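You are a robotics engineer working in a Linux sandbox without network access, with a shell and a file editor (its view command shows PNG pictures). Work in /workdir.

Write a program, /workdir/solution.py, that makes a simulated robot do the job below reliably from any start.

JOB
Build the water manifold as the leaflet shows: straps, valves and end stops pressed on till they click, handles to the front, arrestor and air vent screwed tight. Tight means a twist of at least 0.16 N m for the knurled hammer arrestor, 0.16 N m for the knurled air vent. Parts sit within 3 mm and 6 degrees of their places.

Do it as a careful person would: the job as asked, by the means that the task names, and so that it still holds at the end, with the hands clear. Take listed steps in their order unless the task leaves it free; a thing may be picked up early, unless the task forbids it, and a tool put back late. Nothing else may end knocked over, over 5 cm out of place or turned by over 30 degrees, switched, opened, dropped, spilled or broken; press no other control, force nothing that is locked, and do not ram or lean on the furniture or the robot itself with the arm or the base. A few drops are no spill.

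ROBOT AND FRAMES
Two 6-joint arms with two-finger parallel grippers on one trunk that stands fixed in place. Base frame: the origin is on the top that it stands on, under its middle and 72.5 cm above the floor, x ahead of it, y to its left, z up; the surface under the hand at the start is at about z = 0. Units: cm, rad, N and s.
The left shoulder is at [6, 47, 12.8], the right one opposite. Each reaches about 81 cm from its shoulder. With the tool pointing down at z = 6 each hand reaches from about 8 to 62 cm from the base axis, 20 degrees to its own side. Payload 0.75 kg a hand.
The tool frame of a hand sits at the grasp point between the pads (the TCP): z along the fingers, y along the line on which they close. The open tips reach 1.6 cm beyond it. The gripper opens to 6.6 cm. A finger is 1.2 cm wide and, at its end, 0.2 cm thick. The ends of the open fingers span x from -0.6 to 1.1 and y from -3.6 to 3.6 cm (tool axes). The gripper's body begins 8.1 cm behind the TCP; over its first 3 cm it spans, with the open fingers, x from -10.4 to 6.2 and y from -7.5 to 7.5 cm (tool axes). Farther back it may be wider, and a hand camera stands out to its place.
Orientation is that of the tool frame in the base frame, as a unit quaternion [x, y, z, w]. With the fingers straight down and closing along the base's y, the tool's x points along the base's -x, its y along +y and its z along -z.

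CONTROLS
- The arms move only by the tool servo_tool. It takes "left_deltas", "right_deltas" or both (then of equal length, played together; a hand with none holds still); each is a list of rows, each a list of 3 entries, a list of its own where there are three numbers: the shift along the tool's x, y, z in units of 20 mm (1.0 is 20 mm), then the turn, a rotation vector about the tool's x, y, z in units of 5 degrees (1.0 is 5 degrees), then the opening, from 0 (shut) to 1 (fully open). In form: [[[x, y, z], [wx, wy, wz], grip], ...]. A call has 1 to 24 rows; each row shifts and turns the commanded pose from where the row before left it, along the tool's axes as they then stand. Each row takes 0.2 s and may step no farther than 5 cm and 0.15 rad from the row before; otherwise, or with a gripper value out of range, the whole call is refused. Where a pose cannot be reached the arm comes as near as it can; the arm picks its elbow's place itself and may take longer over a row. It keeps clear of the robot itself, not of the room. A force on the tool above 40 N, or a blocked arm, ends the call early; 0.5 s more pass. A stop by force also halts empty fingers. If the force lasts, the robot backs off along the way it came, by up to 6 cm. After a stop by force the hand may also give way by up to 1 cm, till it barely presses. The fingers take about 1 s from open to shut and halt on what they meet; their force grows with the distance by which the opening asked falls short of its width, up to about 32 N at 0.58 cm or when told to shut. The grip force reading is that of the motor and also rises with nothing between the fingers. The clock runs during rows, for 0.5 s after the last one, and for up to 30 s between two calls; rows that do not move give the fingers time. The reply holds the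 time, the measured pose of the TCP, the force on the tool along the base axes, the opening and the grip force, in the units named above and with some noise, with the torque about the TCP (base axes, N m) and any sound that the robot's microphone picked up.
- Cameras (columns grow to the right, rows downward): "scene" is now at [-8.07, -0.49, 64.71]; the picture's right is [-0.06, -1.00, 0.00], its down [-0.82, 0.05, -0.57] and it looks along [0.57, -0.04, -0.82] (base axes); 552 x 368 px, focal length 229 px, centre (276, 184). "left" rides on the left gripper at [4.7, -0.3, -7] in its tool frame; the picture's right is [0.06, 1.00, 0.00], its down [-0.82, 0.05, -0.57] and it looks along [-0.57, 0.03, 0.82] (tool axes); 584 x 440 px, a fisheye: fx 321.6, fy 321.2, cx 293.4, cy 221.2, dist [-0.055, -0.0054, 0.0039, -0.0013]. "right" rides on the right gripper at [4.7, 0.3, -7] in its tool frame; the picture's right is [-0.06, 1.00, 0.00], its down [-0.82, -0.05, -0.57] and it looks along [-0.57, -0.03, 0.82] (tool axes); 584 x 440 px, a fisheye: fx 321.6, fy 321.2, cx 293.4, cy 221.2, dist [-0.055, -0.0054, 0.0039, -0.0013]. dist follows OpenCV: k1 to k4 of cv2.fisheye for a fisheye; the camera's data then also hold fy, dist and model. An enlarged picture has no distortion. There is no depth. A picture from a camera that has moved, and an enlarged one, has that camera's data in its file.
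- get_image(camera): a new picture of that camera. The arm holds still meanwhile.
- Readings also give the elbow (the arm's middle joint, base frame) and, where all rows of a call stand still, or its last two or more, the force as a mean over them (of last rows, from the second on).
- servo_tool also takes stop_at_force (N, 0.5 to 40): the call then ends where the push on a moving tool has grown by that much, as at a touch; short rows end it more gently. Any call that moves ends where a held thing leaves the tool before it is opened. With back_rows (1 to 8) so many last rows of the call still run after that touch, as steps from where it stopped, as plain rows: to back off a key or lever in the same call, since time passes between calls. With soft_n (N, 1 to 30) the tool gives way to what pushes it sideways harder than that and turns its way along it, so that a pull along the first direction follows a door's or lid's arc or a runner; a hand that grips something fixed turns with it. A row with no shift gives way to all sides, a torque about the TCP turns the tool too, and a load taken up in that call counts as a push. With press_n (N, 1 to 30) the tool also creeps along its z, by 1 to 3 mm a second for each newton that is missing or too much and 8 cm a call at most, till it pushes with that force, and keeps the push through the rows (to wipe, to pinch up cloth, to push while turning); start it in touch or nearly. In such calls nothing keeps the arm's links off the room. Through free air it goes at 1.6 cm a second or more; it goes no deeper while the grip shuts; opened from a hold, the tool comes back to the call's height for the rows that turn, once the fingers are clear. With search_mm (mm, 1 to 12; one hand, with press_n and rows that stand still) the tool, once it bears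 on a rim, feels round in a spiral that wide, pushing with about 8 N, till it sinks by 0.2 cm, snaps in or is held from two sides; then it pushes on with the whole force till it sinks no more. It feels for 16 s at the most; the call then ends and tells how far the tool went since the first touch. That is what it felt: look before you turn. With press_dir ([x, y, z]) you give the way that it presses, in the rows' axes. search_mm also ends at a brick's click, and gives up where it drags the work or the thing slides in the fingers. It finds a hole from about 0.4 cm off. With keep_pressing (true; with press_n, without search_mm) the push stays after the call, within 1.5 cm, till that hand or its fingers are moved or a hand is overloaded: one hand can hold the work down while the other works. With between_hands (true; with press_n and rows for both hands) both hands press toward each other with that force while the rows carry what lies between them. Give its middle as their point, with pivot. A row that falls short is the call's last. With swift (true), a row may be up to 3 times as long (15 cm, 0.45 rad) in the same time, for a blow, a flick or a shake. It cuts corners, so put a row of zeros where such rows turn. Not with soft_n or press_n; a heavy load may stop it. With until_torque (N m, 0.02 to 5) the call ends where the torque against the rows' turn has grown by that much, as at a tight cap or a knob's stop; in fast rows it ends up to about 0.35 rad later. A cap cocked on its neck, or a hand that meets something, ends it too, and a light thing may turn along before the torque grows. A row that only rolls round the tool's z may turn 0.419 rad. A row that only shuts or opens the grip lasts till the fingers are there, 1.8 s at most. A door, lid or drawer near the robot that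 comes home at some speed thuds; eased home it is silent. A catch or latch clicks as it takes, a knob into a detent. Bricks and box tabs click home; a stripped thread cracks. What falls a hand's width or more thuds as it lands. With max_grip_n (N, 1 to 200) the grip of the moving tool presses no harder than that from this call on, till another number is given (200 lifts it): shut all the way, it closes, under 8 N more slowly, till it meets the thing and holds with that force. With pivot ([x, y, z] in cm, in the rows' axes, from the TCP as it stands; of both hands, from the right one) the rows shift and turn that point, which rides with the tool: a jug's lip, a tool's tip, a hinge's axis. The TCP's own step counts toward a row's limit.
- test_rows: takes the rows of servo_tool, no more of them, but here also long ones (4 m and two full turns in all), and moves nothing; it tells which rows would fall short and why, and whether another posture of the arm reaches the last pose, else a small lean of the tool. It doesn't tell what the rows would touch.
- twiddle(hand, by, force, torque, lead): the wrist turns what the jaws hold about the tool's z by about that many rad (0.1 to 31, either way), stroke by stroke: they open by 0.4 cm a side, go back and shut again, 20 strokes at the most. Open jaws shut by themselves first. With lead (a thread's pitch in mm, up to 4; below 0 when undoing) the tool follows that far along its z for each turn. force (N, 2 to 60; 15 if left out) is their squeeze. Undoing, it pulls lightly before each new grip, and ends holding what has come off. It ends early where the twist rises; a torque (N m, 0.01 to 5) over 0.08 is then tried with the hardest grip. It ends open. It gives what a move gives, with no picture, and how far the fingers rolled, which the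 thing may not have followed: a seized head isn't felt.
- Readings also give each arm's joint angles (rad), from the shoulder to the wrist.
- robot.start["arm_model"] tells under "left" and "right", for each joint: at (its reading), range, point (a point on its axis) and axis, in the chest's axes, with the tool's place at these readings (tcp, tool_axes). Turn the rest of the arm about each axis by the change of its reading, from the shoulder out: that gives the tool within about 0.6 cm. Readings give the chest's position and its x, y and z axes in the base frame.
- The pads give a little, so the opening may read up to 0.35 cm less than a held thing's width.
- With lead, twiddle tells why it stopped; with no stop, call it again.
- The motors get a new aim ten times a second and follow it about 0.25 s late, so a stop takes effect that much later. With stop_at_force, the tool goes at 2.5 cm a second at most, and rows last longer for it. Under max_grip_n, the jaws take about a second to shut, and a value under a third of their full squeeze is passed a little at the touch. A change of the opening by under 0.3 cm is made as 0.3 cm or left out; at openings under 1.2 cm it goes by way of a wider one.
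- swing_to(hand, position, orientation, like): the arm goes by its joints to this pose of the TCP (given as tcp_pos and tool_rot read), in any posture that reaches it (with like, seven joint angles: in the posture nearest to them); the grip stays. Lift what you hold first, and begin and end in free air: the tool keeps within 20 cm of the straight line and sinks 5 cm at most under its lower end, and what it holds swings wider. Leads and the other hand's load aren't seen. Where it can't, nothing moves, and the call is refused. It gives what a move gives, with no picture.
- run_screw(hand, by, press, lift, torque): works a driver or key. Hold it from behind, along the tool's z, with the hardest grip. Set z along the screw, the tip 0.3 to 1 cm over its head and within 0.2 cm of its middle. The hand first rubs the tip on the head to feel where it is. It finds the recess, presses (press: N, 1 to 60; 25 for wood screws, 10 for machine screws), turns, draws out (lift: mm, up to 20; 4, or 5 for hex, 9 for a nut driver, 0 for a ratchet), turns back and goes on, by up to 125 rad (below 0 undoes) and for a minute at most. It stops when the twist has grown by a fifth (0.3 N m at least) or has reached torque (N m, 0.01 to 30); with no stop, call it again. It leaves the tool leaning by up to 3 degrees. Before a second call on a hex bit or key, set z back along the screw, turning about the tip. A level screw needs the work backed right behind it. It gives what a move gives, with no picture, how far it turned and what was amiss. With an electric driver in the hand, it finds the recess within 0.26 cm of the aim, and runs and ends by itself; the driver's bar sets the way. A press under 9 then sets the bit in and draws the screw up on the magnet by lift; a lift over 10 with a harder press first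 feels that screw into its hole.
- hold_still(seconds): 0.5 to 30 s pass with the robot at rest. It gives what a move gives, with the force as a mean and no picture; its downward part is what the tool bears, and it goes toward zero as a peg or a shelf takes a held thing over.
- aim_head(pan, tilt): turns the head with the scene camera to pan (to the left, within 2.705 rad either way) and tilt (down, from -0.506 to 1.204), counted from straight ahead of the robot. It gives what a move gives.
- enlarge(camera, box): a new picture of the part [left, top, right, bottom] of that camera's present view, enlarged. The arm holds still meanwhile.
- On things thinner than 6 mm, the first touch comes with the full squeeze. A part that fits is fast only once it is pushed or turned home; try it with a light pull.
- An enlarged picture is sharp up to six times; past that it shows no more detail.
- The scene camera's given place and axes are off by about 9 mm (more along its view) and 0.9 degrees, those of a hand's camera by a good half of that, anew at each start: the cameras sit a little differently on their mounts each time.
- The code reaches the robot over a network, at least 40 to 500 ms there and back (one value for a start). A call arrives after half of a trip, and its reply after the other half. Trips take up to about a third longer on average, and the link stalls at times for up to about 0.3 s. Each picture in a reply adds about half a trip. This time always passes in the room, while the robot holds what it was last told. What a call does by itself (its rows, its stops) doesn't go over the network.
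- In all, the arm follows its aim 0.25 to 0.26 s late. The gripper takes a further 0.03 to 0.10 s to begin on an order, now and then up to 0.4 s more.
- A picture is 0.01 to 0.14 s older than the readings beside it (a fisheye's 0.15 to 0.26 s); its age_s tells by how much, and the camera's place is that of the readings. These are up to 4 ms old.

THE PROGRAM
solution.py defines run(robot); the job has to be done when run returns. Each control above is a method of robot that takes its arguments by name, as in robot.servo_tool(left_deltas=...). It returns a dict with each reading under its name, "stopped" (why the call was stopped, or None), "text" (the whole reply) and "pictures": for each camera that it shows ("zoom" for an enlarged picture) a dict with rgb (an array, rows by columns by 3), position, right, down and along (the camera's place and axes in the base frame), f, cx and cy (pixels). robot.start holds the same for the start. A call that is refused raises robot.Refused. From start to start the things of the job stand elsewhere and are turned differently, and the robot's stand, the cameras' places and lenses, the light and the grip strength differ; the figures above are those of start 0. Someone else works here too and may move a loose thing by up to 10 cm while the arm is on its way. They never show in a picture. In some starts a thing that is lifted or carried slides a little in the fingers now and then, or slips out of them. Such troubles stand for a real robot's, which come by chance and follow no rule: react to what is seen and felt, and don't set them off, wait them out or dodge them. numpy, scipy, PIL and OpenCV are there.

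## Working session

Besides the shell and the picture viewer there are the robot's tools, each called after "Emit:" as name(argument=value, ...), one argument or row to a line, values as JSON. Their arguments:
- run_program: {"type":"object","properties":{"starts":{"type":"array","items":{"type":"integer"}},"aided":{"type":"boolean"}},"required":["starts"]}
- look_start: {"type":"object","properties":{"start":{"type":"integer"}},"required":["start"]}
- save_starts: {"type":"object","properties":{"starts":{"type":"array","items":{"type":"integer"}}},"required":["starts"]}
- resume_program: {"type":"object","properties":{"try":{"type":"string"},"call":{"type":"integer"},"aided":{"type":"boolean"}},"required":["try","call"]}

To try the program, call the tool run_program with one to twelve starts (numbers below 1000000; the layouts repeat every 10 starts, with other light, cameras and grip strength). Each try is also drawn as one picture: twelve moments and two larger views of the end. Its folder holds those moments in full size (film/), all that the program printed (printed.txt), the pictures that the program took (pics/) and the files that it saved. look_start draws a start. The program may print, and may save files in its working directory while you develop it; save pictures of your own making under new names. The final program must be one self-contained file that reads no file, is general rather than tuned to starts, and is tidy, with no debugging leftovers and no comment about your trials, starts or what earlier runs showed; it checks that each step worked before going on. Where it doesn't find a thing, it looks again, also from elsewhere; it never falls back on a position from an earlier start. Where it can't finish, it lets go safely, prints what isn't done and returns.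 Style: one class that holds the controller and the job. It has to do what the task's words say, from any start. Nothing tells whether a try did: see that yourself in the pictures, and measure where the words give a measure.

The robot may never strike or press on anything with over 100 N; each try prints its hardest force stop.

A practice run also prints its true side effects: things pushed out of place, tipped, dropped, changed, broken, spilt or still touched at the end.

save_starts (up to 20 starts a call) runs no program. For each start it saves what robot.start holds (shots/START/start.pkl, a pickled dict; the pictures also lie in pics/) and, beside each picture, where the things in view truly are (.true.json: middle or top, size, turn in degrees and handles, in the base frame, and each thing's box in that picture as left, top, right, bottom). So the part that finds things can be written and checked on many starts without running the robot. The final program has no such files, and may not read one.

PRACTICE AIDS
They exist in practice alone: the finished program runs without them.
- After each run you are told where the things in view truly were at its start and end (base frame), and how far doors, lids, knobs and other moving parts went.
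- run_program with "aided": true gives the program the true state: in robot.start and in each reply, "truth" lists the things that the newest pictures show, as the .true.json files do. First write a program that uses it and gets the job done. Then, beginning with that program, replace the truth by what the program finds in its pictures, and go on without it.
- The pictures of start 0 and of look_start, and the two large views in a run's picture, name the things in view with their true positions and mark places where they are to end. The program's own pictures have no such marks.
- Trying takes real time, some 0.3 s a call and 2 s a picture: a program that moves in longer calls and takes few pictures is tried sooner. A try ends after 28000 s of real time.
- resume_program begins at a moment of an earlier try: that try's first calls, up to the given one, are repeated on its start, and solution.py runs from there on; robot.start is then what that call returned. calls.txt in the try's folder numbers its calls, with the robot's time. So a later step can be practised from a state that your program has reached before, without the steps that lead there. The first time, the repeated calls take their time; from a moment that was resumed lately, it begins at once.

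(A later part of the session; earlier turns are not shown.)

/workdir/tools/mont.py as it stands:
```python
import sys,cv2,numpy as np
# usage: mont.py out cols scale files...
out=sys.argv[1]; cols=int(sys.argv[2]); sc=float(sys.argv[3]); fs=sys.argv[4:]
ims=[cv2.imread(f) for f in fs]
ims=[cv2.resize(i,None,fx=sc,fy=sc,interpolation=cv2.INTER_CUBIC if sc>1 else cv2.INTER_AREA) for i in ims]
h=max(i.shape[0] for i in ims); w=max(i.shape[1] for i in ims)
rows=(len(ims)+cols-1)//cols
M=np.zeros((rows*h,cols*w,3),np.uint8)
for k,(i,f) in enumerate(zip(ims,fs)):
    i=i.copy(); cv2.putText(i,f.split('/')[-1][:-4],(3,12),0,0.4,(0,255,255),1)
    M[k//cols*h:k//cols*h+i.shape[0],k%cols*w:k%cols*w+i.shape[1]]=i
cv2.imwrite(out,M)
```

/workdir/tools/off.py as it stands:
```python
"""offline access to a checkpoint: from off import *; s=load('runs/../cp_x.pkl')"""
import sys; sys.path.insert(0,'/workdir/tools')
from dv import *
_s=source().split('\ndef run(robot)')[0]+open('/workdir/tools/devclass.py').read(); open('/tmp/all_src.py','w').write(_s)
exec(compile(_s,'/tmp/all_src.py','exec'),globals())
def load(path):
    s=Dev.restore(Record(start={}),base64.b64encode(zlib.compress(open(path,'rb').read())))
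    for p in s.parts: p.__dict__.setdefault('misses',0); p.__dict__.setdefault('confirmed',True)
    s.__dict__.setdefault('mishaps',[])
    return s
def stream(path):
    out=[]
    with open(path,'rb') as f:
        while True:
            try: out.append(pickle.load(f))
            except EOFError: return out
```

```bash
cd /workdir && cut -c1-200 runs/041_start197/log.txt
```

```text
[166 361s] FILL 4 strap
[166 361s] PICK strap [27.83 -44.79 0.58] right cost 2.22 tilt -0 h (0, 0, 1.5) w 2.38 gap 1.8 hid 0  to [32.00 -12.00 0.00]
[170 378s]   forget strap [27.83 -44.79 0.58] 0/0.00
[170 378s]   failed look [0.38]
[170 378s]   look strap 0/1.00  | poor 
[170 378s]   forget strap [27.83 -44.79 0.58] 0/0.00
[170 378s] SETBACK the strap is not where it was thought to be
[178 388s] SURVEY 7s missing ['strap'] poor 
[178 388s] INSPECT [27.83 -44.79 0.00] right 3
[186 419s]   found strap [27.85 -44.74 0.54] up 0.9 yaw 32
[186 419s]   around 6s missing []
[188 431s]   SIGHT strap [0.49 0.73 0.56 0.60] [28.06 -45.05 1.19] z [0.54 -0.84 -0.00]
[188 431s] FILL 4 strap
[188 431s] PICK vent [31.26 -39.94 3.58] right cost 0.13 tilt 20 h (0, 0, 4.6) w 3.56 gap 1.8 hid 1  to [50.00 -36.00 0.00]
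[190 460s]   look vent 126/0.72  | poor 
[192 463s]   look vent 205/0.67  | poor 
[192 463s]   settled 0 [0.01 -0.11 -0.04 0.20 0.35 -0.32]
[194 469s]   > servo_tool stopped in row 6 (right hand): the held thing left the tool; the commanded pose is now the measured one  
[195 470s] SETBACK the arm was stopped on its way
[195 470s]   forget vent [31.18 -40.15 7.47] 205/0.67
[203 476s]   found vent [27.41 -37.43 1.80] up 0.0 yaw 141
[203 476s] SURVEY 6s missing [] poor end_stop:15/0.55
[203 476s]   forget vent [27.42 -37.43 1.80] 48/0.66
[203 476s] INSPECT [27.42 -37.43 1.80] right 3
[211 508s]   found vent [27.44 -37.44 1.80] up 0.0 yaw 141
[211 508s]   around 8s missing []
[211 508s] FILL 4 strap
[211 508s] PICK strap [28.06 -44.99 1.19] right cost 4.67 tilt -45 h (2.5, 0, 0.685) w 1.37 gap 1.8 hid 1  to [37.32 -36.00 6.37]
[213 526s]   look strap 95/0.76  | poor 
[215 529s]   look strap 131/0.71  | poor vent:23/0.20
[215 529s]   settled 0 [0.05 0.01 -0.03 0.22 0.24 0.23]
[218 534s]   look  load 112/0.85  | poor vent:80/0.46
[218 534s]   in hand [0.05 -0.03 -0.00 0.24 0.38 0.13] w 1.28 grip 33.2
[218 534s] PUT DOWN strap
[221 542s]   look  load 97/0.82  | poor 
[223 545s]   look  load 100/0.82  | poor 
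[225 549s]   settled 2 [0.06 0.05 -0.02 -0.11 -0.09 0.11]
[227 552s]   press 3  went [-0.03 -0.05 -0.46 0.50 0.21 -0.13] over 0.71 F [-1.5, -0.2, 5.8] w 1.28
[231 557s]   look strap 79/0.82  | poor 
[231 557s] PICK strap [37.95 -35.95 6.37] right cost 2.14 tilt 50 h (0, 0, 1.5) w 2.38 gap 1.8 hid 0  to [35.00 -12.00 0.00]
[234 570s]   look strap 146/0.83  | poor 
[236 573s]   look strap 196/0.78  | poor end_stop:13/0.42
[236 573s]   settled 0 [0.03 0.04 -0.18 -0.08 0.09 -0.05]
[239 578s]   look  load 156/0.84  | poor 
[239 578s]   in hand [-0.17 -0.00 0.01 0.32 -0.10 0.39] w 2.28 grip 33.0
[239 578s] PUT DOWN strap
[242 588s]   look  load 154/0.81  | poor 
[244 591s]   look  load 145/0.84  | poor 
[247 596s]   settled 3 [0.05 -0.01 0.02 -0.04 -0.01 -0.14]
[249 599s]   press 3  went [0.01 0.12 -0.39 0.60 0.05 -0.12] over -5.73 F [-0.5, -1.2, 4.7] w 2.28
[253 604s]   look strap 145/0.72  | poor 
[253 604s] PICK strap [34.98 -11.89 0.69] left cost 1.48 tilt 30 h (0, 0, 1.5) w 2.38 gap 1.8 hid 0  to [17.57 9.46 5.68]
[257 617s]   look strap 126/0.64  | poor 
[259 620s]   look strap 198/0.58  | poor 
[261 624s]   settled 2 [-0.02 0.03 0.09 -0.03 0.11 0.21]
[264 628s]   look  load 168/0.83  | poor 
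[264 628s]   in hand [0.01 0.00 0.27 0.13 -0.10 -0.10] w 2.26 grip 32.6
[266 635s]   look board 167/0.69 load 164/0.84  | poor blue_bar:58/0.50
[268 639s]   look board 194/0.66 load 139/0.84  | poor 
[269 642s]   settled 1 [-0.05 -0.02 -0.02 -0.21 0.09 -0.13]
[271 646s]   press 10  went [-0.04 -0.07 -1.38 -0.63 0.11 0.42] over -0.03 F [2.0, -0.7, 12.8] w 2.26
[273 650s]   push 22 went [0.05 -0.01 0.01 -0.02 -0.12 0.24] F [-1.0, 1.7, 27.8] T [0.01, 0.02, -0.08] w 2.26 q [-1.03 0.36 1.66 -0.44 1.47 2.21]
[274 652s]   push 26 went [0.00 -0.00 -0.02 0.06 -0.01 0.11] F [-1.0, 2.1, 29.2] T [0.07, 0.03, -0.1] w 2.26 q [-1.03 0.36 1.66 -0.44 1.47 2.21]
[275 654s]   push 29 went [0.02 0.00 -0.04 -0.01 -0.02 0.07] F [-1.7, 3.6, 32.9] T [-0.05, 0.02, -0.02] w 2.26 q [-1.03 0.36 1.66 -0.44 1.47 2.21]
[276 656s]   push 31 went [-0.00 0.00 -0.02 0.02 0.01 0.00] F [-1.8, 3.6, 33.9] T [-0.01, 0.07, -0.07] w 2.28 q [-1.03 0.36 1.66 -0.44 1.47 2.21]
[277 658s]   push 31 went [-0.00 -0.00 -0.01 0.00 0.05 0.04] F [-2.1, 3.6, 32.9] T [0.02, 0.08, -0.07] w 2.28 q [-1.03 0.36 1.66 -0.44 1.47 2.21]
[281 663s]   look board 437/0.73  | poor 
[281 663s] SETBACK the strap is not home
[289 674s] SURVEY 3s missing [] poor 
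[289 674s] FILL 4 strap
[291 683s]   look board 407/0.74  | poor 
[293 687s]   look board 412/0.75  | poor blue_bar:26/0.49
[294 690s]   settled 1 [0.00 0.03 -0.03 0.16 0.07 -0.20]
[298 695s]   settled 3 [0.00 0.02 0.10 0.14 0.07 0.17]
[300 698s]   push 22 went [0.05 0.10 -0.25 0.04 -0.13 0.07] F [0.7, -2.0, 19.4] T [0.06, 0.21, 0.0] w 2.28 q [-1.18 0.26 1.78 -0.16 1.23 -1.15]
[301 701s]   push 26 went [0.01 -0.00 -0.01 -0.07 -0.03 -0.10] F [0.4, -2.0, 27.6] T [0.07, 0.16, 0.03] w 2.28 q [-1.17 0.26 1.78 -0.16 1.23 -1.14]
[302 703s]   push 29 went [0.01 0.00 -0.00 -0.08 -0.04 0.03] F [0.3, -1.6, 32.6] T [0.05, 0.22, 0.01] w 2.28 q [-1.17 0.26 1.78 -0.16 1.23 -1.14]
[303 705s]   push 31 went [-0.00 0.01 -0.00 -0.01 -0.01 0.01] F [0.4, 0.4, 37.3] T [0.07, 0.21, -0.01] w 2.28 q [-1.17 0.26 1.78 -0.16 1.23 -1.14]
[304 707s]   push 31 went [0.00 0.00 0.00 -0.05 -0.03 0.01] F [1.4, -0.2, 37.9] T [0.04, 0.22, 0.0] w 2.28 q [-1.17 0.26 1.78 -0.16 1.23 -1.14]
[308 712s]   look board 387/0.78  | poor 
[308 712s] SETBACK the strap is not home
[315 720s] SURVEY 4s missing [] poor 
[315 720s] FILL 4 strap
[315 720s] TURN OVER strap
[315 720s] PICK strap [17.58 9.49 6.34] left cost 1.29 tilt 20 h (3, 0, 1.5) w 2.38 gap 1.8 hid 0  to [32.00 3.00 0.00]
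[318 735s]   look board 367/0.74  | poor 
[320 738s]   look board 281/0.71  | poor 
[320 738s]   settled 0 [-0.02 0.02 -0.14 0.39 0.08 0.08]
[323 744s]   look  load 126/0.71  | poor 
[323 744s]   in hand [0.26 0.01 -0.26 -0.67 0.38 1.34] w 2.28 grip 33.0
[323 744s] PUT DOWN strap
[325 750s]   look  load 136/0.72  | poor 
[327 753s]   look  load 136/0.58  | poor 
[329 757s]   settled 2 [0.04 -0.05 0.06 0.07 -0.23 0.01]
[331 760s]   press 3  went [0.08 -0.10 -0.51 -0.45 -0.33 0.02] over -5.62 F [-0.3, 0.1, 8.4] w 2.28
[335 765s]   look strap 109/0.58  | poor 
[335 765s] PICK strap [32.08 2.75 0.69] right cost 1.27 tilt 55 h (0, 0, 1.5) w 2.38 gap 1.8 hid 0  to [35.00 3.69 6.37]
[338 778s]   look strap 142/0.75  | poor 
[340 782s]   look strap 177/0.86  | poor board:28/0.42
[340 782s]   settled 0 [-0.01 0.02 -0.18 0.14 0.32 -0.14]
[343 787s]   look  load 139/0.83  | poor 
[343 787s]   in hand [-0.09 -0.00 -0.21 -0.04 -0.05 -0.33] w 2.28 grip 33.5
[343 787s] PUT DOWN strap
[346 797s]   look  load 141/0.81  | poor 
[348 800s]   look  load 138/0.81  | poor board:18/0.49
[349 803s]   settled 1 [0.01 0.01 -0.02 0.20 -0.05 -0.13]
[351 806s]   press 3  went [0.01 0.21 -0.58 0.80 -0.25 0.03] over 0.7 F [-0.9, -1.6, 6.6] w 2.28
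[355 811s]   look strap 143/0.85  | poor blue_valve:14/0.49
[355 811s] PICK strap [35.07 3.44 6.37] left cost 2.54 tilt 50 h (-3, 0, 1.5) w 2.38 gap 1.8 hid 0  to [35.00 -6.00 0.00]
[358 825s]   look strap 112/0.83  | poor 
[360 829s]   look strap 156/0.83  | poor 
[361 831s]   settled 1 [0.08 -0.01 0.02 -0.24 0.00 0.13]
[364 835s]   look  load 122/0.85  | poor 
[364 835s]   in hand [0.02 0.01 -0.08 0.08 0.19 -0.10] w 2.28 grip 32.7
[364 835s] PUT DOWN strap
[367 845s]   look  load 117/0.81  | poor 
[369 849s]   look  load 121/0.77  | poor 
[371 852s]   settled 2 [0.02 -0.01 -0.01 0.17 0.14 -0.12]
[373 856s]   press 3  went [0.09 -0.12 -0.41 -0.63 -0.15 0.26] over -5.62 F [0.2, -0.2, 6.6] w 2.28
[377 860s]   look strap 112/0.80  | poor 
[377 860s] PICK strap [35.29 -6.17 0.68] left cost 2.28 tilt 20 h (0, 0, 1.5) w 2.38 gap 1.8 hid 0  to [17.59 9.47 5.68]
[379 865s]   look strap 124/0.71  | poor 
[381 869s]   look strap 184/0.64  | poor 
[381 869s]   settled 0 [-0.01 0.06 0.15 -0.21 0.10 -0.09]
[384 874s]   look  load 165/0.84  | poor 
[384 874s]   in hand [-0.00 0.01 0.18 -0.21 -0.05 -0.08] w 2.28 grip 32.9
[386 880s]   look board 202/0.66 load 164/0.79  | poor blue_bar:86/0.49
[388 884s]   look board 185/0.64 load 165/0.84  | poor 
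[390 889s]   settled 2 [0.02 0.03 0.15 0.05 0.14 -0.06]
[392 892s]   press 10  went [0.07 0.04 -1.35 -0.46 -0.15 -0.13] over 0.05 F [2.6, 1.5, 12.6] w 2.28
[394 896s]   > servo_tool  heard: snap snap
[394 896s]   push 22 went [0.07 0.04 -0.11 0.03 -0.08 -0.02] F [1.9, 1.0, 28.2] T [0.05, 0.0, 0.0] w 2.28 q [-1.10 0.30 1.72 -0.31 1.36 2.13]
[398 900s]   look board 462/0.72  | poor 
[398 900s] DONE strap misfit 0.06 [0.04 0.04 -0.02 0.11 0.04 -0.02] 128/0.84
```

View /workdir/runs/041_start197/film.png

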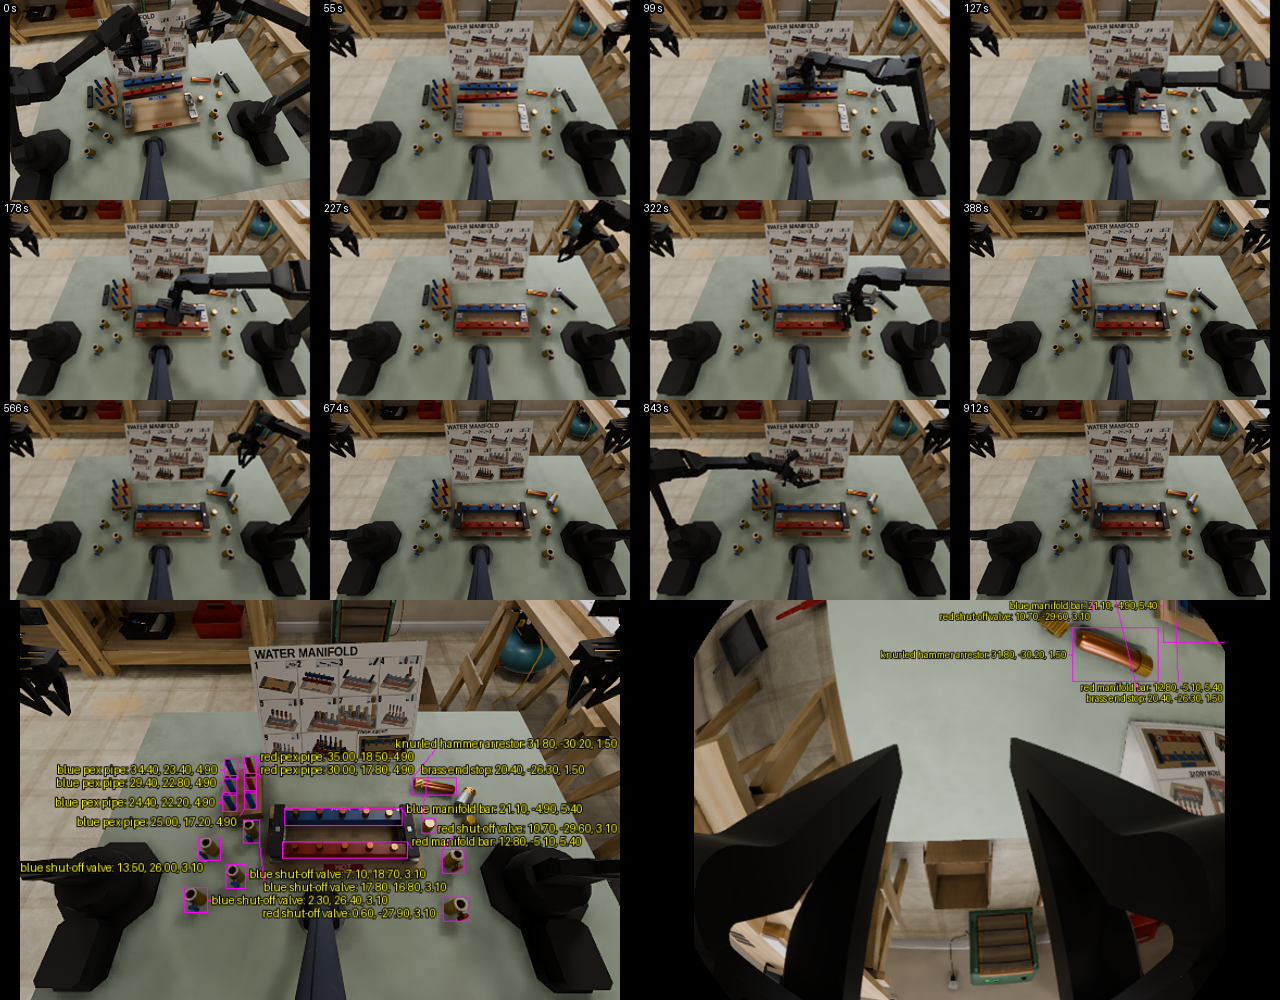

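```bash
cd /workdir && cp -r src src_bak_041 && for k in 191 196 199 200 207; do echo "== $k"; cut -c1-190 runs/040_start$k/log.txt | grep -B3 -A0 -E "SETBACK" | grep -v "^--" | grep -v "no hand can" | grep -v "FILL 10" | grep -v "SURVEY" | head -34; done
```

```text
== 191
[97 235s]   failed look [0.18]
[97 235s]   look strap 0/1.00  | poor 
[97 235s]   forget strap [28.76 37.41 0.68] 0/0.00
[97 235s] SETBACK the strap is not where it was thought to be
[300 711s]   look  load 170/0.66  | poor 
[300 711s]   in hand [0.01 0.01 0.03 -0.00 -0.46 -0.64] w 2.56 grip 33.2
[301 716s]   > servo_tool stopped in row 5 (left hand): the held thing left the tool; the commanded pose is now the measured one  
[302 717s] SETBACK the arm was stopped on its way
[321 782s]   look blue_valve 176/0.69  | poor 
[322 785s]   settled 1 [0.03 -0.05 0.03 0.52 0.10 0.06]
[324 789s]   > servo_tool stopped in row 6 (left hand): the held thing left the tool; the commanded pose is now the measured one  
[325 790s] SETBACK the arm was stopped on its way
[407 1024s]   push 31 went [0.00 0.00 -0.07 0.23 0.05 -0.03] F [-1.5, 2.7, 27.6] T [-0.16, -0.12, -0.09] w 2.59 q [-1.20 0.67 1.05 0.22 1.21 -1.03]
[408 1026s]   push 31 went [-0.11 -0.00 -0.57 0.53 0.28 -0.05] F [0.2, -0.9, 24.6] T [-0.08, -0.12, -0.11] w 2.63 q [-1.20 0.68 1.05 0.22 1.21 -1.03]
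[412 1032s]   look board 493/0.66  | poor board:15/0.10
[412 1032s] SETBACK the blue valve is not home
[433 1076s]   push 31 went [-0.00 -0.00 -0.02 -0.01 0.01 -0.11] F [0.0, 1.0, 31.2] T [0.12, 0.27, -0.02] w 2.57 q [1.05 0.50 1.29 -0.04 1.34 1.57]
[434 1078s]   push 31 went [-0.00 0.00 -0.01 -0.05 -0.07 0.06] F [-0.5, 2.1, 31.5] T [0.03, 0.29, 0.04] w 2.57 q [1.05 0.50 1.29 -0.05 1.34 1.57]
[438 1084s]   look board 637/0.58  | poor 
[438 1084s] SETBACK the blue valve is not home
[663 1679s]   push 31 went [-0.00 -0.00 -0.05 0.02 0.01 -0.00] F [2.7, -3.2, 32.9] T [0.29, 0.06, 0.1] w 2.57 q [-1.00 0.43 1.40 -0.07 1.25 -0.49]
[664 1681s]   push 31 went [0.02 0.03 -0.05 -0.00 -0.01 0.03] F [2.1, -2.4, 30.0] T [0.23, 0.08, 0.08] w 2.57 q [-1.00 0.43 1.41 -0.07 1.25 -0.49]
[668 1687s]   look board 545/0.74  | poor 
[668 1687s] SETBACK the blue valve is not home
[687 1727s]   push 31 went [0.01 0.00 -0.16 0.03 0.04 -0.14] F [0.0, -1.4, 29.9] T [0.06, -0.07, 0.06] w 2.57 q [-1.11 0.32 1.63 0.24 0.97 -1.03]
[688 1729s]   push 31 went [-0.09 -0.01 -0.68 0.60 0.45 -0.02] F [2.3, -2.6, 23.8] T [-0.03, -0.12, -0.05] w 2.61 q [-1.11 0.33 1.63 0.23 0.97 -1.03]
[692 1735s]   look board 505/0.74  | poor 
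[692 1735s] SETBACK the blue valve is not home
[735 1867s]   settled 1 [-0.02 0.04 0.01 0.08 0.03 0.05]
[737 1870s]   press 3  went [0.08 0.19 -0.44 0.61 -0.06 -0.09] over -5.52 F [-1.9, -2.1, 4.1] w 2.57
[741 1876s]   look blue_valve 114/0.49 moved [0.35 -0.61 -0.00 -0.00 -0.00 0.64]  | poor blue_valve:114/0.49
== 196
[56 131s]   failed look [0.16]
[56 131s]   look red_bar 0/1.00  | poor 
[56 131s]   forget red bar [40.37 -7.47 2.36] 129/0.69
[56 131s] SETBACK the red bar is not where it was thought to be
[339 714s]   in hand [-0.09 -0.04 -0.05 -0.27 0.29 -0.31] w 2.56 grip 33.6
[339 714s] PUT DOWN blue valve
[340 717s]   > servo_tool stopped in row 4 (left hand): the held thing left the tool; the commanded pose is now the measured one  
[341 718s] SETBACK the arm was stopped on its way
[384 824s]   in hand [0.03 0.00 -0.17 0.34 0.46 -0.45] w 2.56 grip 32.8
[386 829s]   failed look [0.17, 0.73]
[386 829s]   look board 0/1.00 load 200/0.66  | poor 
[386 829s] SETBACK the blue valve is not where it was thought to be
[395 844s]   look  load 200/0.18 slid [-0.19 -0.40 -0.13 -2.85 1.14 0.48] | poor blue_valve:200/0.18
[397 846s]   look  load 207/0.16 slid [-0.07 -0.15 0.03 -2.15 1.09 0.37] | poor blue_valve:207/0.16
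[398 848s]   > servo_tool stopped in row 2 (left hand): the held thing left the tool; the commanded pose is now the measured one  
[399 849s] SETBACK in recover the arm was stopped on its way
[486 1044s]   look  load 193/0.64  | poor 
[486 1044s]   in hand [-0.02 0.01 -0.01 0.31 -0.33 0.24] w 2.63 grip 32.8
[487 1047s]   > servo_tool stopped in row 5 (right hand): the held thing left the tool; the commanded pose is now the measured one  
[488 1048s] SETBACK the arm was stopped on its way
== 199
[313 619s]   failed look [0.12]
[313 619s]   look blue_valve 0/1.00  | poor 
[313 619s]   forget blue valve [64.80 -40.91 3.10] 0/0.00
[313 619s] SETBACK the blue valve is not where it was thought to be
== 200
[308 645s]   look  load 198/0.61  | poor 
[308 645s]   in hand [-0.03 -0.04 0.08 0.01 -0.59 -0.31] w 2.62 grip 33.5
[309 649s]   > servo_tool stopped in row 5 (left hand): the held thing left the tool; the commanded pose is now the measured one  
[310 650s] SETBACK the arm was stopped on its way
[447 944s]   look  load 66/0.55  | poor 
[447 944s]   in hand [0.04 0.02 -0.18 -0.28 0.21 -0.11] w 2.52 grip 33.5
[448 947s]   > servo_tool stopped in row 6 (right hand): the held thing left the tool; the commanded pose is now the measured one heard: thud thud
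[449 948s] SETBACK the arm was stopped on its way
== 207
[102 245s]   settled 1 [-0.04 -0.03 -0.10 0.01 0.16 -0.28]
[104 249s]   press 3  went [0.02 0.10 -0.35 0.12 -0.23 0.35] over -2.95 F [0.2, -0.7, 4.1] w 1.52
[108 254s]   look red_bar 298/0.70  | poor 
[108 254s] SETBACK the red bar did not go on
[202 456s]   look vent 190/0.70  | poor arrestor:30/0.46
[202 456s]   settled 0 [-0.04 0.10 -0.04 -0.11 0.27 0.13]
[204 462s]   > servo_tool stopped in row 6 (right hand): the held thing left the tool; the commanded pose is now the measured one  
[205 463s] SETBACK the arm was stopped on its way
```

```bash
cd /workdir && grep -h "DONE" runs/040_*/log.txt | awk '{for(i=1;i<=NF;i++) if($i=="misfit") print $(i+1), $0}' | sort -rn | head -12 | cut -c1-140; grep -h "tighten" runs/040_*/log.txt | awk '{print $6, $NF}' | sort -n | tr '\n' ';'; echo; grep -h "search_mm" runs/040_*/log.txt | cut -c1-120; grep -h "DONE.*valve" runs/040_*/log.txt | awk '{v=$(NF-1); gsub(/\]/,"",v); print (v<0?-v:v)}' | sort -rn | head -8 | tr '\n' ' '
```

```text
0.31 [112 222s] DONE strap misfit 0.31 [-0.04 0.05 -0.15 1.26 -0.04 -0.27] 84/0.76
0.26 [261 622s] DONE blue valve misfit 0.26 [0.02 -0.00 -0.18 -0.64 0.98 0.24] 115/0.67
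0.23 [233 551s] DONE arrestor misfit 0.23 [-0.03 -0.10 0.20 -0.19 0.19 -0.00] 90/0.58
0.23 [228 453s] DONE arrestor misfit 0.23 [-0.04 -0.11 0.18 -0.41 0.27 -0.00] 104/0.63
0.21 [252 510s] DONE blue valve misfit 0.21 [0.00 -0.00 -0.13 -0.46 1.09 -0.07] 110/0.74
0.21 [246 463s] DONE arrestor misfit 0.21 [-0.00 -0.04 0.19 0.04 -0.14 -0.00] 106/0.63
0.20 [474 1006s] DONE end stop misfit 0.20 [0.01 -0.00 0.15 -0.05 1.44 0.00] 34/0.66
0.20 [253 539s] DONE arrestor misfit 0.20 [0.02 -0.07 0.18 -0.06 0.25 0.00] 98/0.62
0.18 [440 925s] DONE end stop misfit 0.18 [0.00 -0.01 0.16 0.15 0.46 -0.00] 42/0.82
0.18 [278 596s] DONE blue valve misfit 0.18 [0.04 0.03 -0.06 -0.40 0.71 0.69] 127/0.66
0.17 [651 1444s] DONE end stop misfit 0.17 [0.00 -0.01 0.16 0.29 0.08 0.00] 34/0.77
0.17 [426 793s] DONE end stop misfit 0.17 [-0.02 -0.02 0.16 0.17 0.17 -0.00] 42/0.83
0.38 True;0.39 True;0.41 True;0.41 True;0.42 True;0.43 True;0.44 True;0.44 True;0.45 True;0.47 True;0.47 True;0.48 True;0.48 True;0.49 True;0.49 True;0.53 True;0.58 True;0.62 True;0.65 True;0.71 True;0.73 True;0.75 True;
[392 834s]   press 10 {'search_mm': 4} went [0.05 0.04 -2.79 1.75 -0.22 -0.03] over -0.03 F [1.2, 2.9, 1.1] w 2.62
[534 1148s]   press 10 {'search_mm': 4} went [-0.16 0.30 -2.33 -3.97 -1.69 -0.48] over -0.01 F [-2.5, -7.2, 7.9] w 1.43
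[138 340s]   press 10 {'search_mm': 4} went [0.15 -0.03 -1.20 -0.18 0.88 -0.61] over 0.13 F [-2.5, -2.1, 7.3] w 2.29
[997 2770s]   press 10 {'search_mm': 4} went [0.06 -0.06 -1.57 -2.07 -1.51 -0.12] over 0.75 F [0.3, -0.2, -2.6] w 1.42
[584 1275s]   press 10 {'search_mm': 4} went [0.30 0.11 -2.38 -0.92 0.92 0.10] over -0.1 F [-2.5, -2.2, 7.3] w 1.44
[81 192s]   press 5 {'search_mm': 4} went [-0.12 0.00 -0.34 1.34 -0.70 -0.40] over 0.0 F [4.1, 9.0, -1.2] w 2.55
[459 1105s]   press 10 {'search_mm': 4} went [-0.02 0.00 -1.36 1.18 0.15 0.00] over 1.16 F [-0.3, 0.0, -0.5] w 2.54
[627 1505s]   press 10 {'search_mm': 4} went [-0.04 0.07 -2.49 -1.73 -0.83 0.11] over -0.13 F [4.7, -5.4, 7.0] w 1.44
[107 217s]   press 10 {'search_mm': 4} went [-0.04 0.04 -1.48 -1.77 -0.27 -1.59] over -0.01 F [-0.5, 0.0, -3.5] w 2.29
[397 744s]   press 10 {'search_mm': 4} went [-0.04 -0.18 -2.45 1.40 -0.62 0.81] over 0.04 F [-2.0, -3.5, 7.3] w 2.63
[475 900s]   press 10 {'search_mm': 4} went [0.28 0.09 -2.20 -1.78 -0.20 -1.70] over -0.08 F [-2.3, -3.9, 8.4] w 1.44
[549 1043s]   press 10 {'search_mm': 4} went [0.18 -0.08 -2.44 -0.17 -0.61 0.59] over -0.06 F [-0.1, 4.4, 11.1] w 1.44
[160 353s]   press 10 {'search_mm': 4} went [0.17 -0.01 -1.42 -0.53 0.32 0.25] over 0.16 F [0.7, 0.4, 3.5] w 2.28
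[546 1117s]   press 10 {'search_mm': 4} went [0.15 -0.07 -2.28 -0.21 -0.26 -0.08] over -0.04 F [-2.8, 3.7, 11.1] w 1.43
[103 242s]   press 10 {'search_mm': 4} went [-0.10 -0.06 -1.26 1.41 -0.70 -1.13] over 0.13 F [4.7, 8.9, 4.6] w 2.28
[82 194s]   press 5 {'search_mm': 4} went [-0.46 -0.29 -0.09 -0.55 -0.43 1.89] over 0.61 F [-0.3, -5.8, 1.7] w 1.52
[94 227s]   press 5 {'search_mm': 4} went [0.15 0.12 -0.05 -0.69 0.47 -0.19] over 0.71 F [-0.1, -0.7, 3.9] w 1.52
[190 432s]   press 10 {'search_mm': 4} went [0.10 -0.11 -1.23 -0.12 1.13 -0.21] over 0.12 F [-9.4, 6.7, 13.2] w 2.28
1.52 1.38 1.17 0.99 0.98 0.97 0.95 0.92 
```

```bash
cd /workdir && cut -c1-190 runs/040_start196/log.txt | awk '/^\[37[0-9] /{f=1} f' | head -50; cut -c1-190 runs/040_start207/log.txt | awk '/FILL 2/{f=1} f' | head -62; R=runs/040_start196; python3 tools/mont.py /tmp/m1.png 3 0.8 $R/ov_0384_left.jpg $R/ov_0386_left.jpg $R/ov_0395_left.jpg $(ls runs/040_start207/ov_00[6-9]*_right.jpg | sed -n '2,4p')
```

```text
[370 800s]   settled 1 [-0.03 0.03 -0.03 0.04 -0.18 0.06]
[372 803s]   press 3  went [0.10 -0.14 -0.53 -0.14 -0.11 0.05] over -5.59 F [1.8, 1.0, 6.0] w 2.56
[376 807s]   look blue_valve 127/0.78  | poor 
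[376 807s] PICK blue valve [13.77 26.14 3.10] left cost 0.35 tilt -0 h (0, 0, 4.5) w 2.68 gap 1.8 hid 0  to [30.95 5.57 5.58]
[379 818s]   look blue_valve 126/0.64  | poor 
[379 818s]   handle sd 0.9 
[381 820s]   look blue_valve 209/0.65  | poor 
[381 820s]   settled 0 [0.00 0.04 -0.11 0.23 0.06 0.03]
[384 824s]   look  load 200/0.66  | poor 
[384 824s]   in hand [0.03 0.00 -0.17 0.34 0.46 -0.45] w 2.56 grip 32.8
[386 829s]   failed look [0.17, 0.73]
[386 829s]   look board 0/1.00 load 200/0.66  | poor 
[386 829s] SETBACK the blue valve is not where it was thought to be
[393 837s] SURVEY 3s missing [] poor blue_valve:33/0.14
[393 837s] PUT DOWN blue valve
[395 844s]   look  load 200/0.18 slid [-0.19 -0.40 -0.13 -2.85 1.14 0.48] | poor blue_valve:200/0.18
[397 846s]   look  load 207/0.16 slid [-0.07 -0.15 0.03 -2.15 1.09 0.37] | poor blue_valve:207/0.16
[398 848s]   > servo_tool stopped in row 2 (left hand): the held thing left the tool; the commanded pose is now the measured one  
[399 849s] SETBACK in recover the arm was stopped on its way
[399 849s]   forget blue valve [30.41 36.40 2.88] 207/0.16
[407 855s]   found blue valve [29.08 36.66 1.18] up 0.0 yaw -106
[407 855s] SURVEY 4s missing [] poor 
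[407 855s]   forget blue valve [29.09 36.67 1.18] 53/0.70
[407 855s] INSPECT [29.09 36.67 1.18] left 3
[415 883s]   found blue valve [29.04 36.64 1.21] up -0.0 yaw -108
[415 883s]   around 9s missing []
[415 883s] FILL 10 blue valve
[415 883s] PICK blue valve [29.04 36.64 1.21] left cost 2.55 tilt -90 h (0, 0, 5.85) w 2.68 gap 1.8 hid 0  to [20.17 35.86 1.34]
[417 909s]   look blue_valve 127/0.72  | poor 
[417 909s]   handle sd 2.0 
[419 911s]   look blue_valve 174/0.66  | poor 
[419 911s]   settled 0 [0.01 0.08 -0.03 -1.69 1.65 0.13]
[422 916s]   look  load 134/0.60  | poor 
[422 916s]   in hand [-0.08 -0.00 0.05 0.25 1.28 2.01] w 2.56 grip 33.4
[422 916s] PUT DOWN blue valve
[425 924s]   look  load 133/0.64  | poor 
[427 926s]   look  load 134/0.64  | poor 
[427 926s]   settled 0 [0.01 0.02 0.24 -0.09 -0.54 0.07]
[429 930s]   press 3  went [0.06 0.00 -0.39 -0.29 0.14 -0.08] over -4.26 F [-1.0, 0.3, 8.5] w 2.56
[433 934s]   look blue_valve 125/0.68  | poor 
[433 934s] PICK blue valve [23.04 37.35 1.22] left cost 3.18 tilt 50 h (0, 0, 5.85) w 2.68 gap 1.8 hid 1  to [23.00 36.00 0.00]
[436 949s]   look blue_valve 137/0.70  | poor 
[436 949s]   handle sd 0.2 
[438 952s]   look blue_valve 196/0.60  | poor 
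[439 954s]   settled 1 [0.03 -0.05 -0.04 0.27 0.14 0.43]
[442 957s]   look  load 190/0.65  | poor 
[442 957s]   in hand [-0.10 -0.05 0.00 1.27 -0.19 1.88] w 2.56 grip 33.3
[442 957s] PUT DOWN blue valve
[445 966s]   look  load 190/0.69  | poor 
[447 968s]   look  load 196/0.71  | poor 
[50 123s] FILL 2 red bar
[50 123s] PICK red bar [30.22 -4.37 2.35] right cost 3.02 tilt 20 h (0, 0, 3.9) w 1.54 gap 1.8 hid 1  to [13.22 -5.67 2.96]
[52 131s]   look red_bar 290/0.71  | poor 
[54 135s]   look red_bar 239/0.70  | poor 
[57 140s]   settled 3 [0.11 -0.08 -0.20 0.01 -0.42 0.29]
[60 144s]   look  load 198/0.59  | poor 
[60 144s]   in hand [0.03 0.13 -0.27 0.61 -0.12 0.35] w 1.52 grip 33.1
[62 149s]   look board 13/0.59 moved [0.00 0.99 0.00 0.01 0.00 -0.49] load 185/0.56  | poor 
[64 152s]   look board 7/1.00 load 186/0.62  | poor 
[64 152s]   settled 0 [0.03 0.00 0.09 -0.12 0.03 -0.03]
[69 161s]   press 5  went [-0.00 0.00 0.00 -0.07 -0.07 -0.13] over 0.65 F [1.0, -1.1, 2.8] w 1.52
[73 165s]   look board 14/0.59 moved [0.29 -0.01 -0.00 -0.01 -0.01 -0.54] load 183/0.60  | poor 
[75 169s]   look board 5/1.00 load 184/0.60  | poor 
[77 172s]   settled 2 [-0.04 -0.00 0.04 0.28 -0.02 -0.19]
[82 194s]   > servo_tool  the right tool went since the first touch: [-0.44, -0.31, -0.1] 
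[82 194s]   press 5 {'search_mm': 4} went [-0.46 -0.29 -0.09 -0.55 -0.43 1.89] over 0.61 F [-0.3, -5.8, 1.7] w 1.52
[86 199s]   look board 22/0.49 load 181/0.58  | poor 
[88 203s]   look board 7/1.00 load 186/0.62  | poor 
[89 205s]   settled 1 [0.06 0.09 0.12 0.09 -0.26 -0.02]
[94 227s]   > servo_tool  the right tool went since the first touch: [0.15, 0.12, -0.03] 
[94 227s]   press 5 {'search_mm': 4} went [0.15 0.12 -0.05 -0.69 0.47 -0.19] over 0.71 F [-0.1, -0.7, 3.9] w 1.52
[96 230s] PUT DOWN red bar
[99 240s]   look  load 210/0.65 slid [0.03 0.09 -0.27 -4.87 1.24 -0.33] | poor 
[101 243s]   look  load 213/0.57  | poor 
[102 245s]   settled 1 [-0.04 -0.03 -0.10 0.01 0.16 -0.28]
[104 249s]   press 3  went [0.02 0.10 -0.35 0.12 -0.23 0.35] over -2.95 F [0.2, -0.7, 4.1] w 1.52
[108 254s]   look red_bar 298/0.70  | poor 
[108 254s] SETBACK the red bar did not go on
[115 260s] SURVEY 2s missing [] poor 
[115 260s] FILL 2 red bar
[115 260s] PICK red bar [32.02 -5.95 2.36] right cost 3.04 tilt 20 h (0, 0, 3.9) w 1.54 gap 1.8 hid 1  to [13.20 -5.65 2.98]
[117 271s]   look red_bar 279/0.72  | poor 
[119 274s]   look red_bar 248/0.71  | poor 
[119 274s]   settled 0 [0.03 0.01 0.06 0.12 0.09 -0.05]
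[122 279s]   look  load 214/0.71  | poor board:40/0.49
[122 279s]   in hand [0.02 -0.11 0.05 0.93 0.07 -0.21] w 1.52 grip 33.3
[125 290s]   look board 9/1.00 load 199/0.64  | poor 
[127 293s]   look board 1/1.00 load 205/0.67  | poor 
[129 296s]   settled 2 [-0.00 0.05 0.15 0.47 -0.15 -0.17]
[134 304s]   press 5  went [0.00 -0.01 -0.35 -0.15 -0.08 -0.03] over 0.09 F [1.7, 1.6, 3.0] w 1.52
[136 307s]   push 5 went [0.01 0.02 -0.05 0.01 -0.01 -0.02] F [0.6, 3.0, 4.5] T [-0.07, 0.01, 0.04] w 1.52 q [1.24 0.38 1.57 0.44 1.34 -2.20]
[140 312s]   look board 378/0.72  | poor 
[140 312s] DONE red bar misfit 0.07 [-0.00 -0.00 0.06 -0.08 -0.01 0.04] 254/0.77
[140 312s] FILL 3 strap
[140 312s] PICK strap [27.76 -46.81 0.69] right cost 0.96 tilt 10 h (0, 0, 1.5) w 2.38 gap 1.8 hid 0  to [17.24 -20.51 5.62]
[143 322s]   look strap 124/0.63  | poor 
[145 325s]   look strap 163/0.57  | poor 
[145 325s]   settled 0 [0.04 0.09 0.06 0.17 -0.04 0.05]
[148 330s]   look  load 150/0.72  | poor 
[148 330s]   in hand [0.02 -0.01 -0.00 0.20 0.45 0.07] w 2.28 grip 32.9
[151 339s]   look board 124/0.76 load 151/0.73  | poor 
[153 342s]   look board 124/0.74 load 122/0.75  | poor 
[154 345s]   settled 1 [0.01 -0.01 -0.07 0.02 -0.01 0.00]
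[156 349s]   > servo_tool  heard: snap snap
[156 349s]   press 10  went [0.02 0.05 -1.52 0.18 0.01 0.46] over -0.01 F [1.6, -2.9, 10.4] w 2.28
[161 355s]   look board 342/0.75  | poor 
[161 355s] DONE strap misfit 0.08 [-0.04 0.02 -0.03 -0.27 -0.05 0.15] 111/0.81
[161 355s] FILL 4 strap
[161 355s] PICK strap [32.22 28.77 0.69] left cost 1.30 tilt 10 h (0, 0, 1.5) w 2.38 gap 1.8 hid 0  to [17.55 9.18 5.61]
[165 368s]   look strap 140/0.64  | poor 
[167 371s]   look strap 173/0.79  | poor rack:39/0.39
[167 371s]   settled 0 [-0.04 -0.07 0.01 -0.00 -0.18 0.33]
```

View /tmp/m1.png

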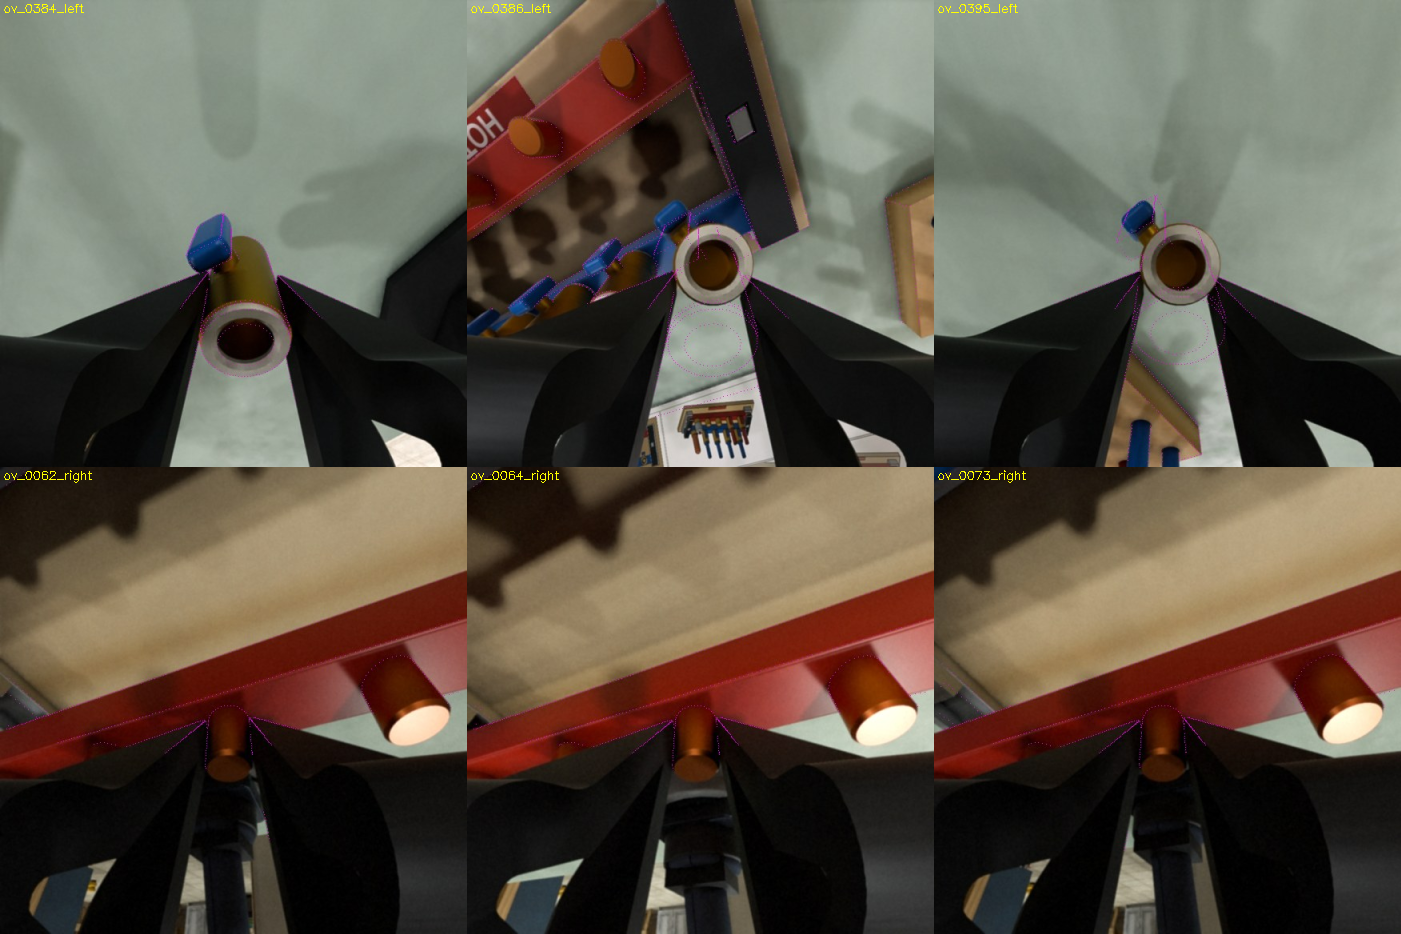

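```bash
cd /workdir && cat tools/replay.py; grep -h -E "look board [0-9]+/[0-9.]+ moved" runs/03[5-8]_*/log.txt runs/040_*/log.txt | sed -E 's/.*look (board [0-9]+\/[0-9.]+ moved \[[^]]*\]).*/\1/' | sort -t' ' -k2 -n | head -40; echo; grep -E "load [0-9]+/0\.[0-3]" runs/03[5-8]_*/log.txt runs/040_*/log.txt | cut -c1-170 | head -30; grep -E "failed look \[0\.[0-2][0-9]?, " runs/03[5-8]_*/log.txt runs/040_*/log.txt | cut -c1-120
```

```text
"""replay.py: make ex_*.pkl files from the recorded hand pictures of a run"""
import sys; sys.path.insert(0,'/workdir/tools')
from off import *
ST=pickle.load(open('/workdir/shots/0/start.pkl','rb')); S0=Dev(Record(start=ST))
def pictures(run):
    calls=[int(l.split()[0]) for l in open(run+'/calls.txt') if l.split()[-1] in('enlarge','get_image')]
    files=sorted([f for f in glob.glob(run+'/pics/*.png') if not os.path.basename(f).startswith('000')],key=lambda f:int(os.path.basename(f).split('_')[0]))
    assert len(calls)==len(files),(len(calls),len(files)); return dict(zip(calls,files))
def make(run,cp,name,calls,spot,out):
    s=load(f'{run}/{cp}.pkl'); P=pictures(run); views=[]
    for a in s.arms:
        if a.load: s.forget(a.load)
        arm_moved(s.belief,a,inverse(a.nominal,parking(a.nominal)))
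    for p in list(s.loose()):
        if p.name==name and np.linalg.norm((middle_of(p)-spot)[:2])<5: s.forget(p)
    for c in calls:
        side=glob.glob(f'{run}/ov_{c:04d}_*')[0].split('_')[-1][:-4]; k=int(side=='right'); arm=s.arms[k]; pic=loadpic(P[c])
        arm_moved(s.belief,arm,inverse(arm.nominal,camera_pose(pic)@inv(S0.arms[k].camera.local))); arm.width=6.6
        for f,sd in zip(arm.fingers,FINGERS): f.local=pose(Y*sd*3.3)
        v=balanced(make_view(pic,located(arm.camera)),arm.camera); s.orient(v,arm); print(c,side,round(s.agreement(),2)); views.append(v)
        arm_moved(s.belief,arm,inverse(arm.nominal,parking(arm.nominal)))
    pickle.dump(dict(spot=np.array(spot),missing=[name],parts=[(p.name,located(p),p in s.loose()) for p in s.parts],truth=None,
        views=[dict(pose=v.pose,f=v.f,centre=v.centre,robot=v.robot,rgb=cv2.imencode('.png',np.clip(v.rgb*200,0,65535).astype(np.uint16))[1]) for v in views]),open(out,'wb'))
if __name__=='__main__':
    os.makedirs('/workdir/ex',exist_ok=True); os.chdir('/workdir/ex'); R='/workdir/runs/035_start'
    0 and make(R+'161','cp_01_73','blue bar',[48,50,52],(37,-2,0),'a_bar161.pkl')
    make(R+'169','cp_05_240','vent',[237,230,252],(28,-16,0),'b_vent169.pkl')
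    make(R+'169','cp_09_532','blue valve',[419,421,490],(18.5,5,0),'c_trough169.pkl')
    make(R+'169','cp_20_1076','red pipe',[1066,1074,1085],(29,20,0),'d_pipe169.pkl')
board 13/0.59 moved [0.00 0.99 0.00 0.01 0.00 -0.49]
board 14/0.59 moved [0.29 -0.01 -0.00 -0.01 -0.01 -0.54]

runs/036_start166/log.txt:[93 260s]   look board 183/0.75 load 287/0.39  | poor blue_bar:287/0.39
runs/037_start176/log.txt:[67 184s]   look  load 218/0.29  | poor blue_bar:218/0.29
runs/037_start176/log.txt:[87 219s]   look  load 223/0.20 slid [-0.06 0.24 0.38 2.54 0.79 0.05] | poor board:87/0.49 blue_bar:223/0.20
runs/037_start176/log.txt:[89 222s]   look  load 185/0.31 slid [-0.28 1.33 -0.26 -10.84 -0.39 -0.77] | poor board:111/0.44 blue_bar:185/0.31
runs/037_start176/log.txt:[122 268s]   look  load 194/0.36 slid [-0.05 0.34 -0.34 3.54 0.06 0.10] | poor blue_bar:194/0.36
runs/038_start186/log.txt:[457 1024s]   look  load 125/0.30 slid [-2.06 -0.68 -1.32 -6.23 16.87 -0.57] | poor blue_valve:125/0.30
runs/040_start191/log.txt:[841 2412s]   look  load 202/0.34  | poor blue_valve:202/0.34
runs/040_start191/log.txt:[843 2416s]   look  load 225/0.29  | poor blue_valve:225/0.29
runs/040_start196/log.txt:[395 844s]   look  load 200/0.18 slid [-0.19 -0.40 -0.13 -2.85 1.14 0.48] | poor blue_valve:200/0.18
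runs/040_start196/log.txt:[397 846s]   look  load 207/0.16 slid [-0.07 -0.15 0.03 -2.15 1.09 0.37] | poor blue_valve:207/0.16
runs/040_start200/log.txt:[429 905s]   look board 569/0.74 load 56/0.39  | poor end_stop:56/0.39
runs/040_start200/log.txt:[475 1013s]   look board 481/0.65 load 58/0.39  | poor blue_valve:47/0.49 end_stop:58/0.39
runs/040_start196/log.txt:[386 829s]   failed look [0.17, 0.73]
```

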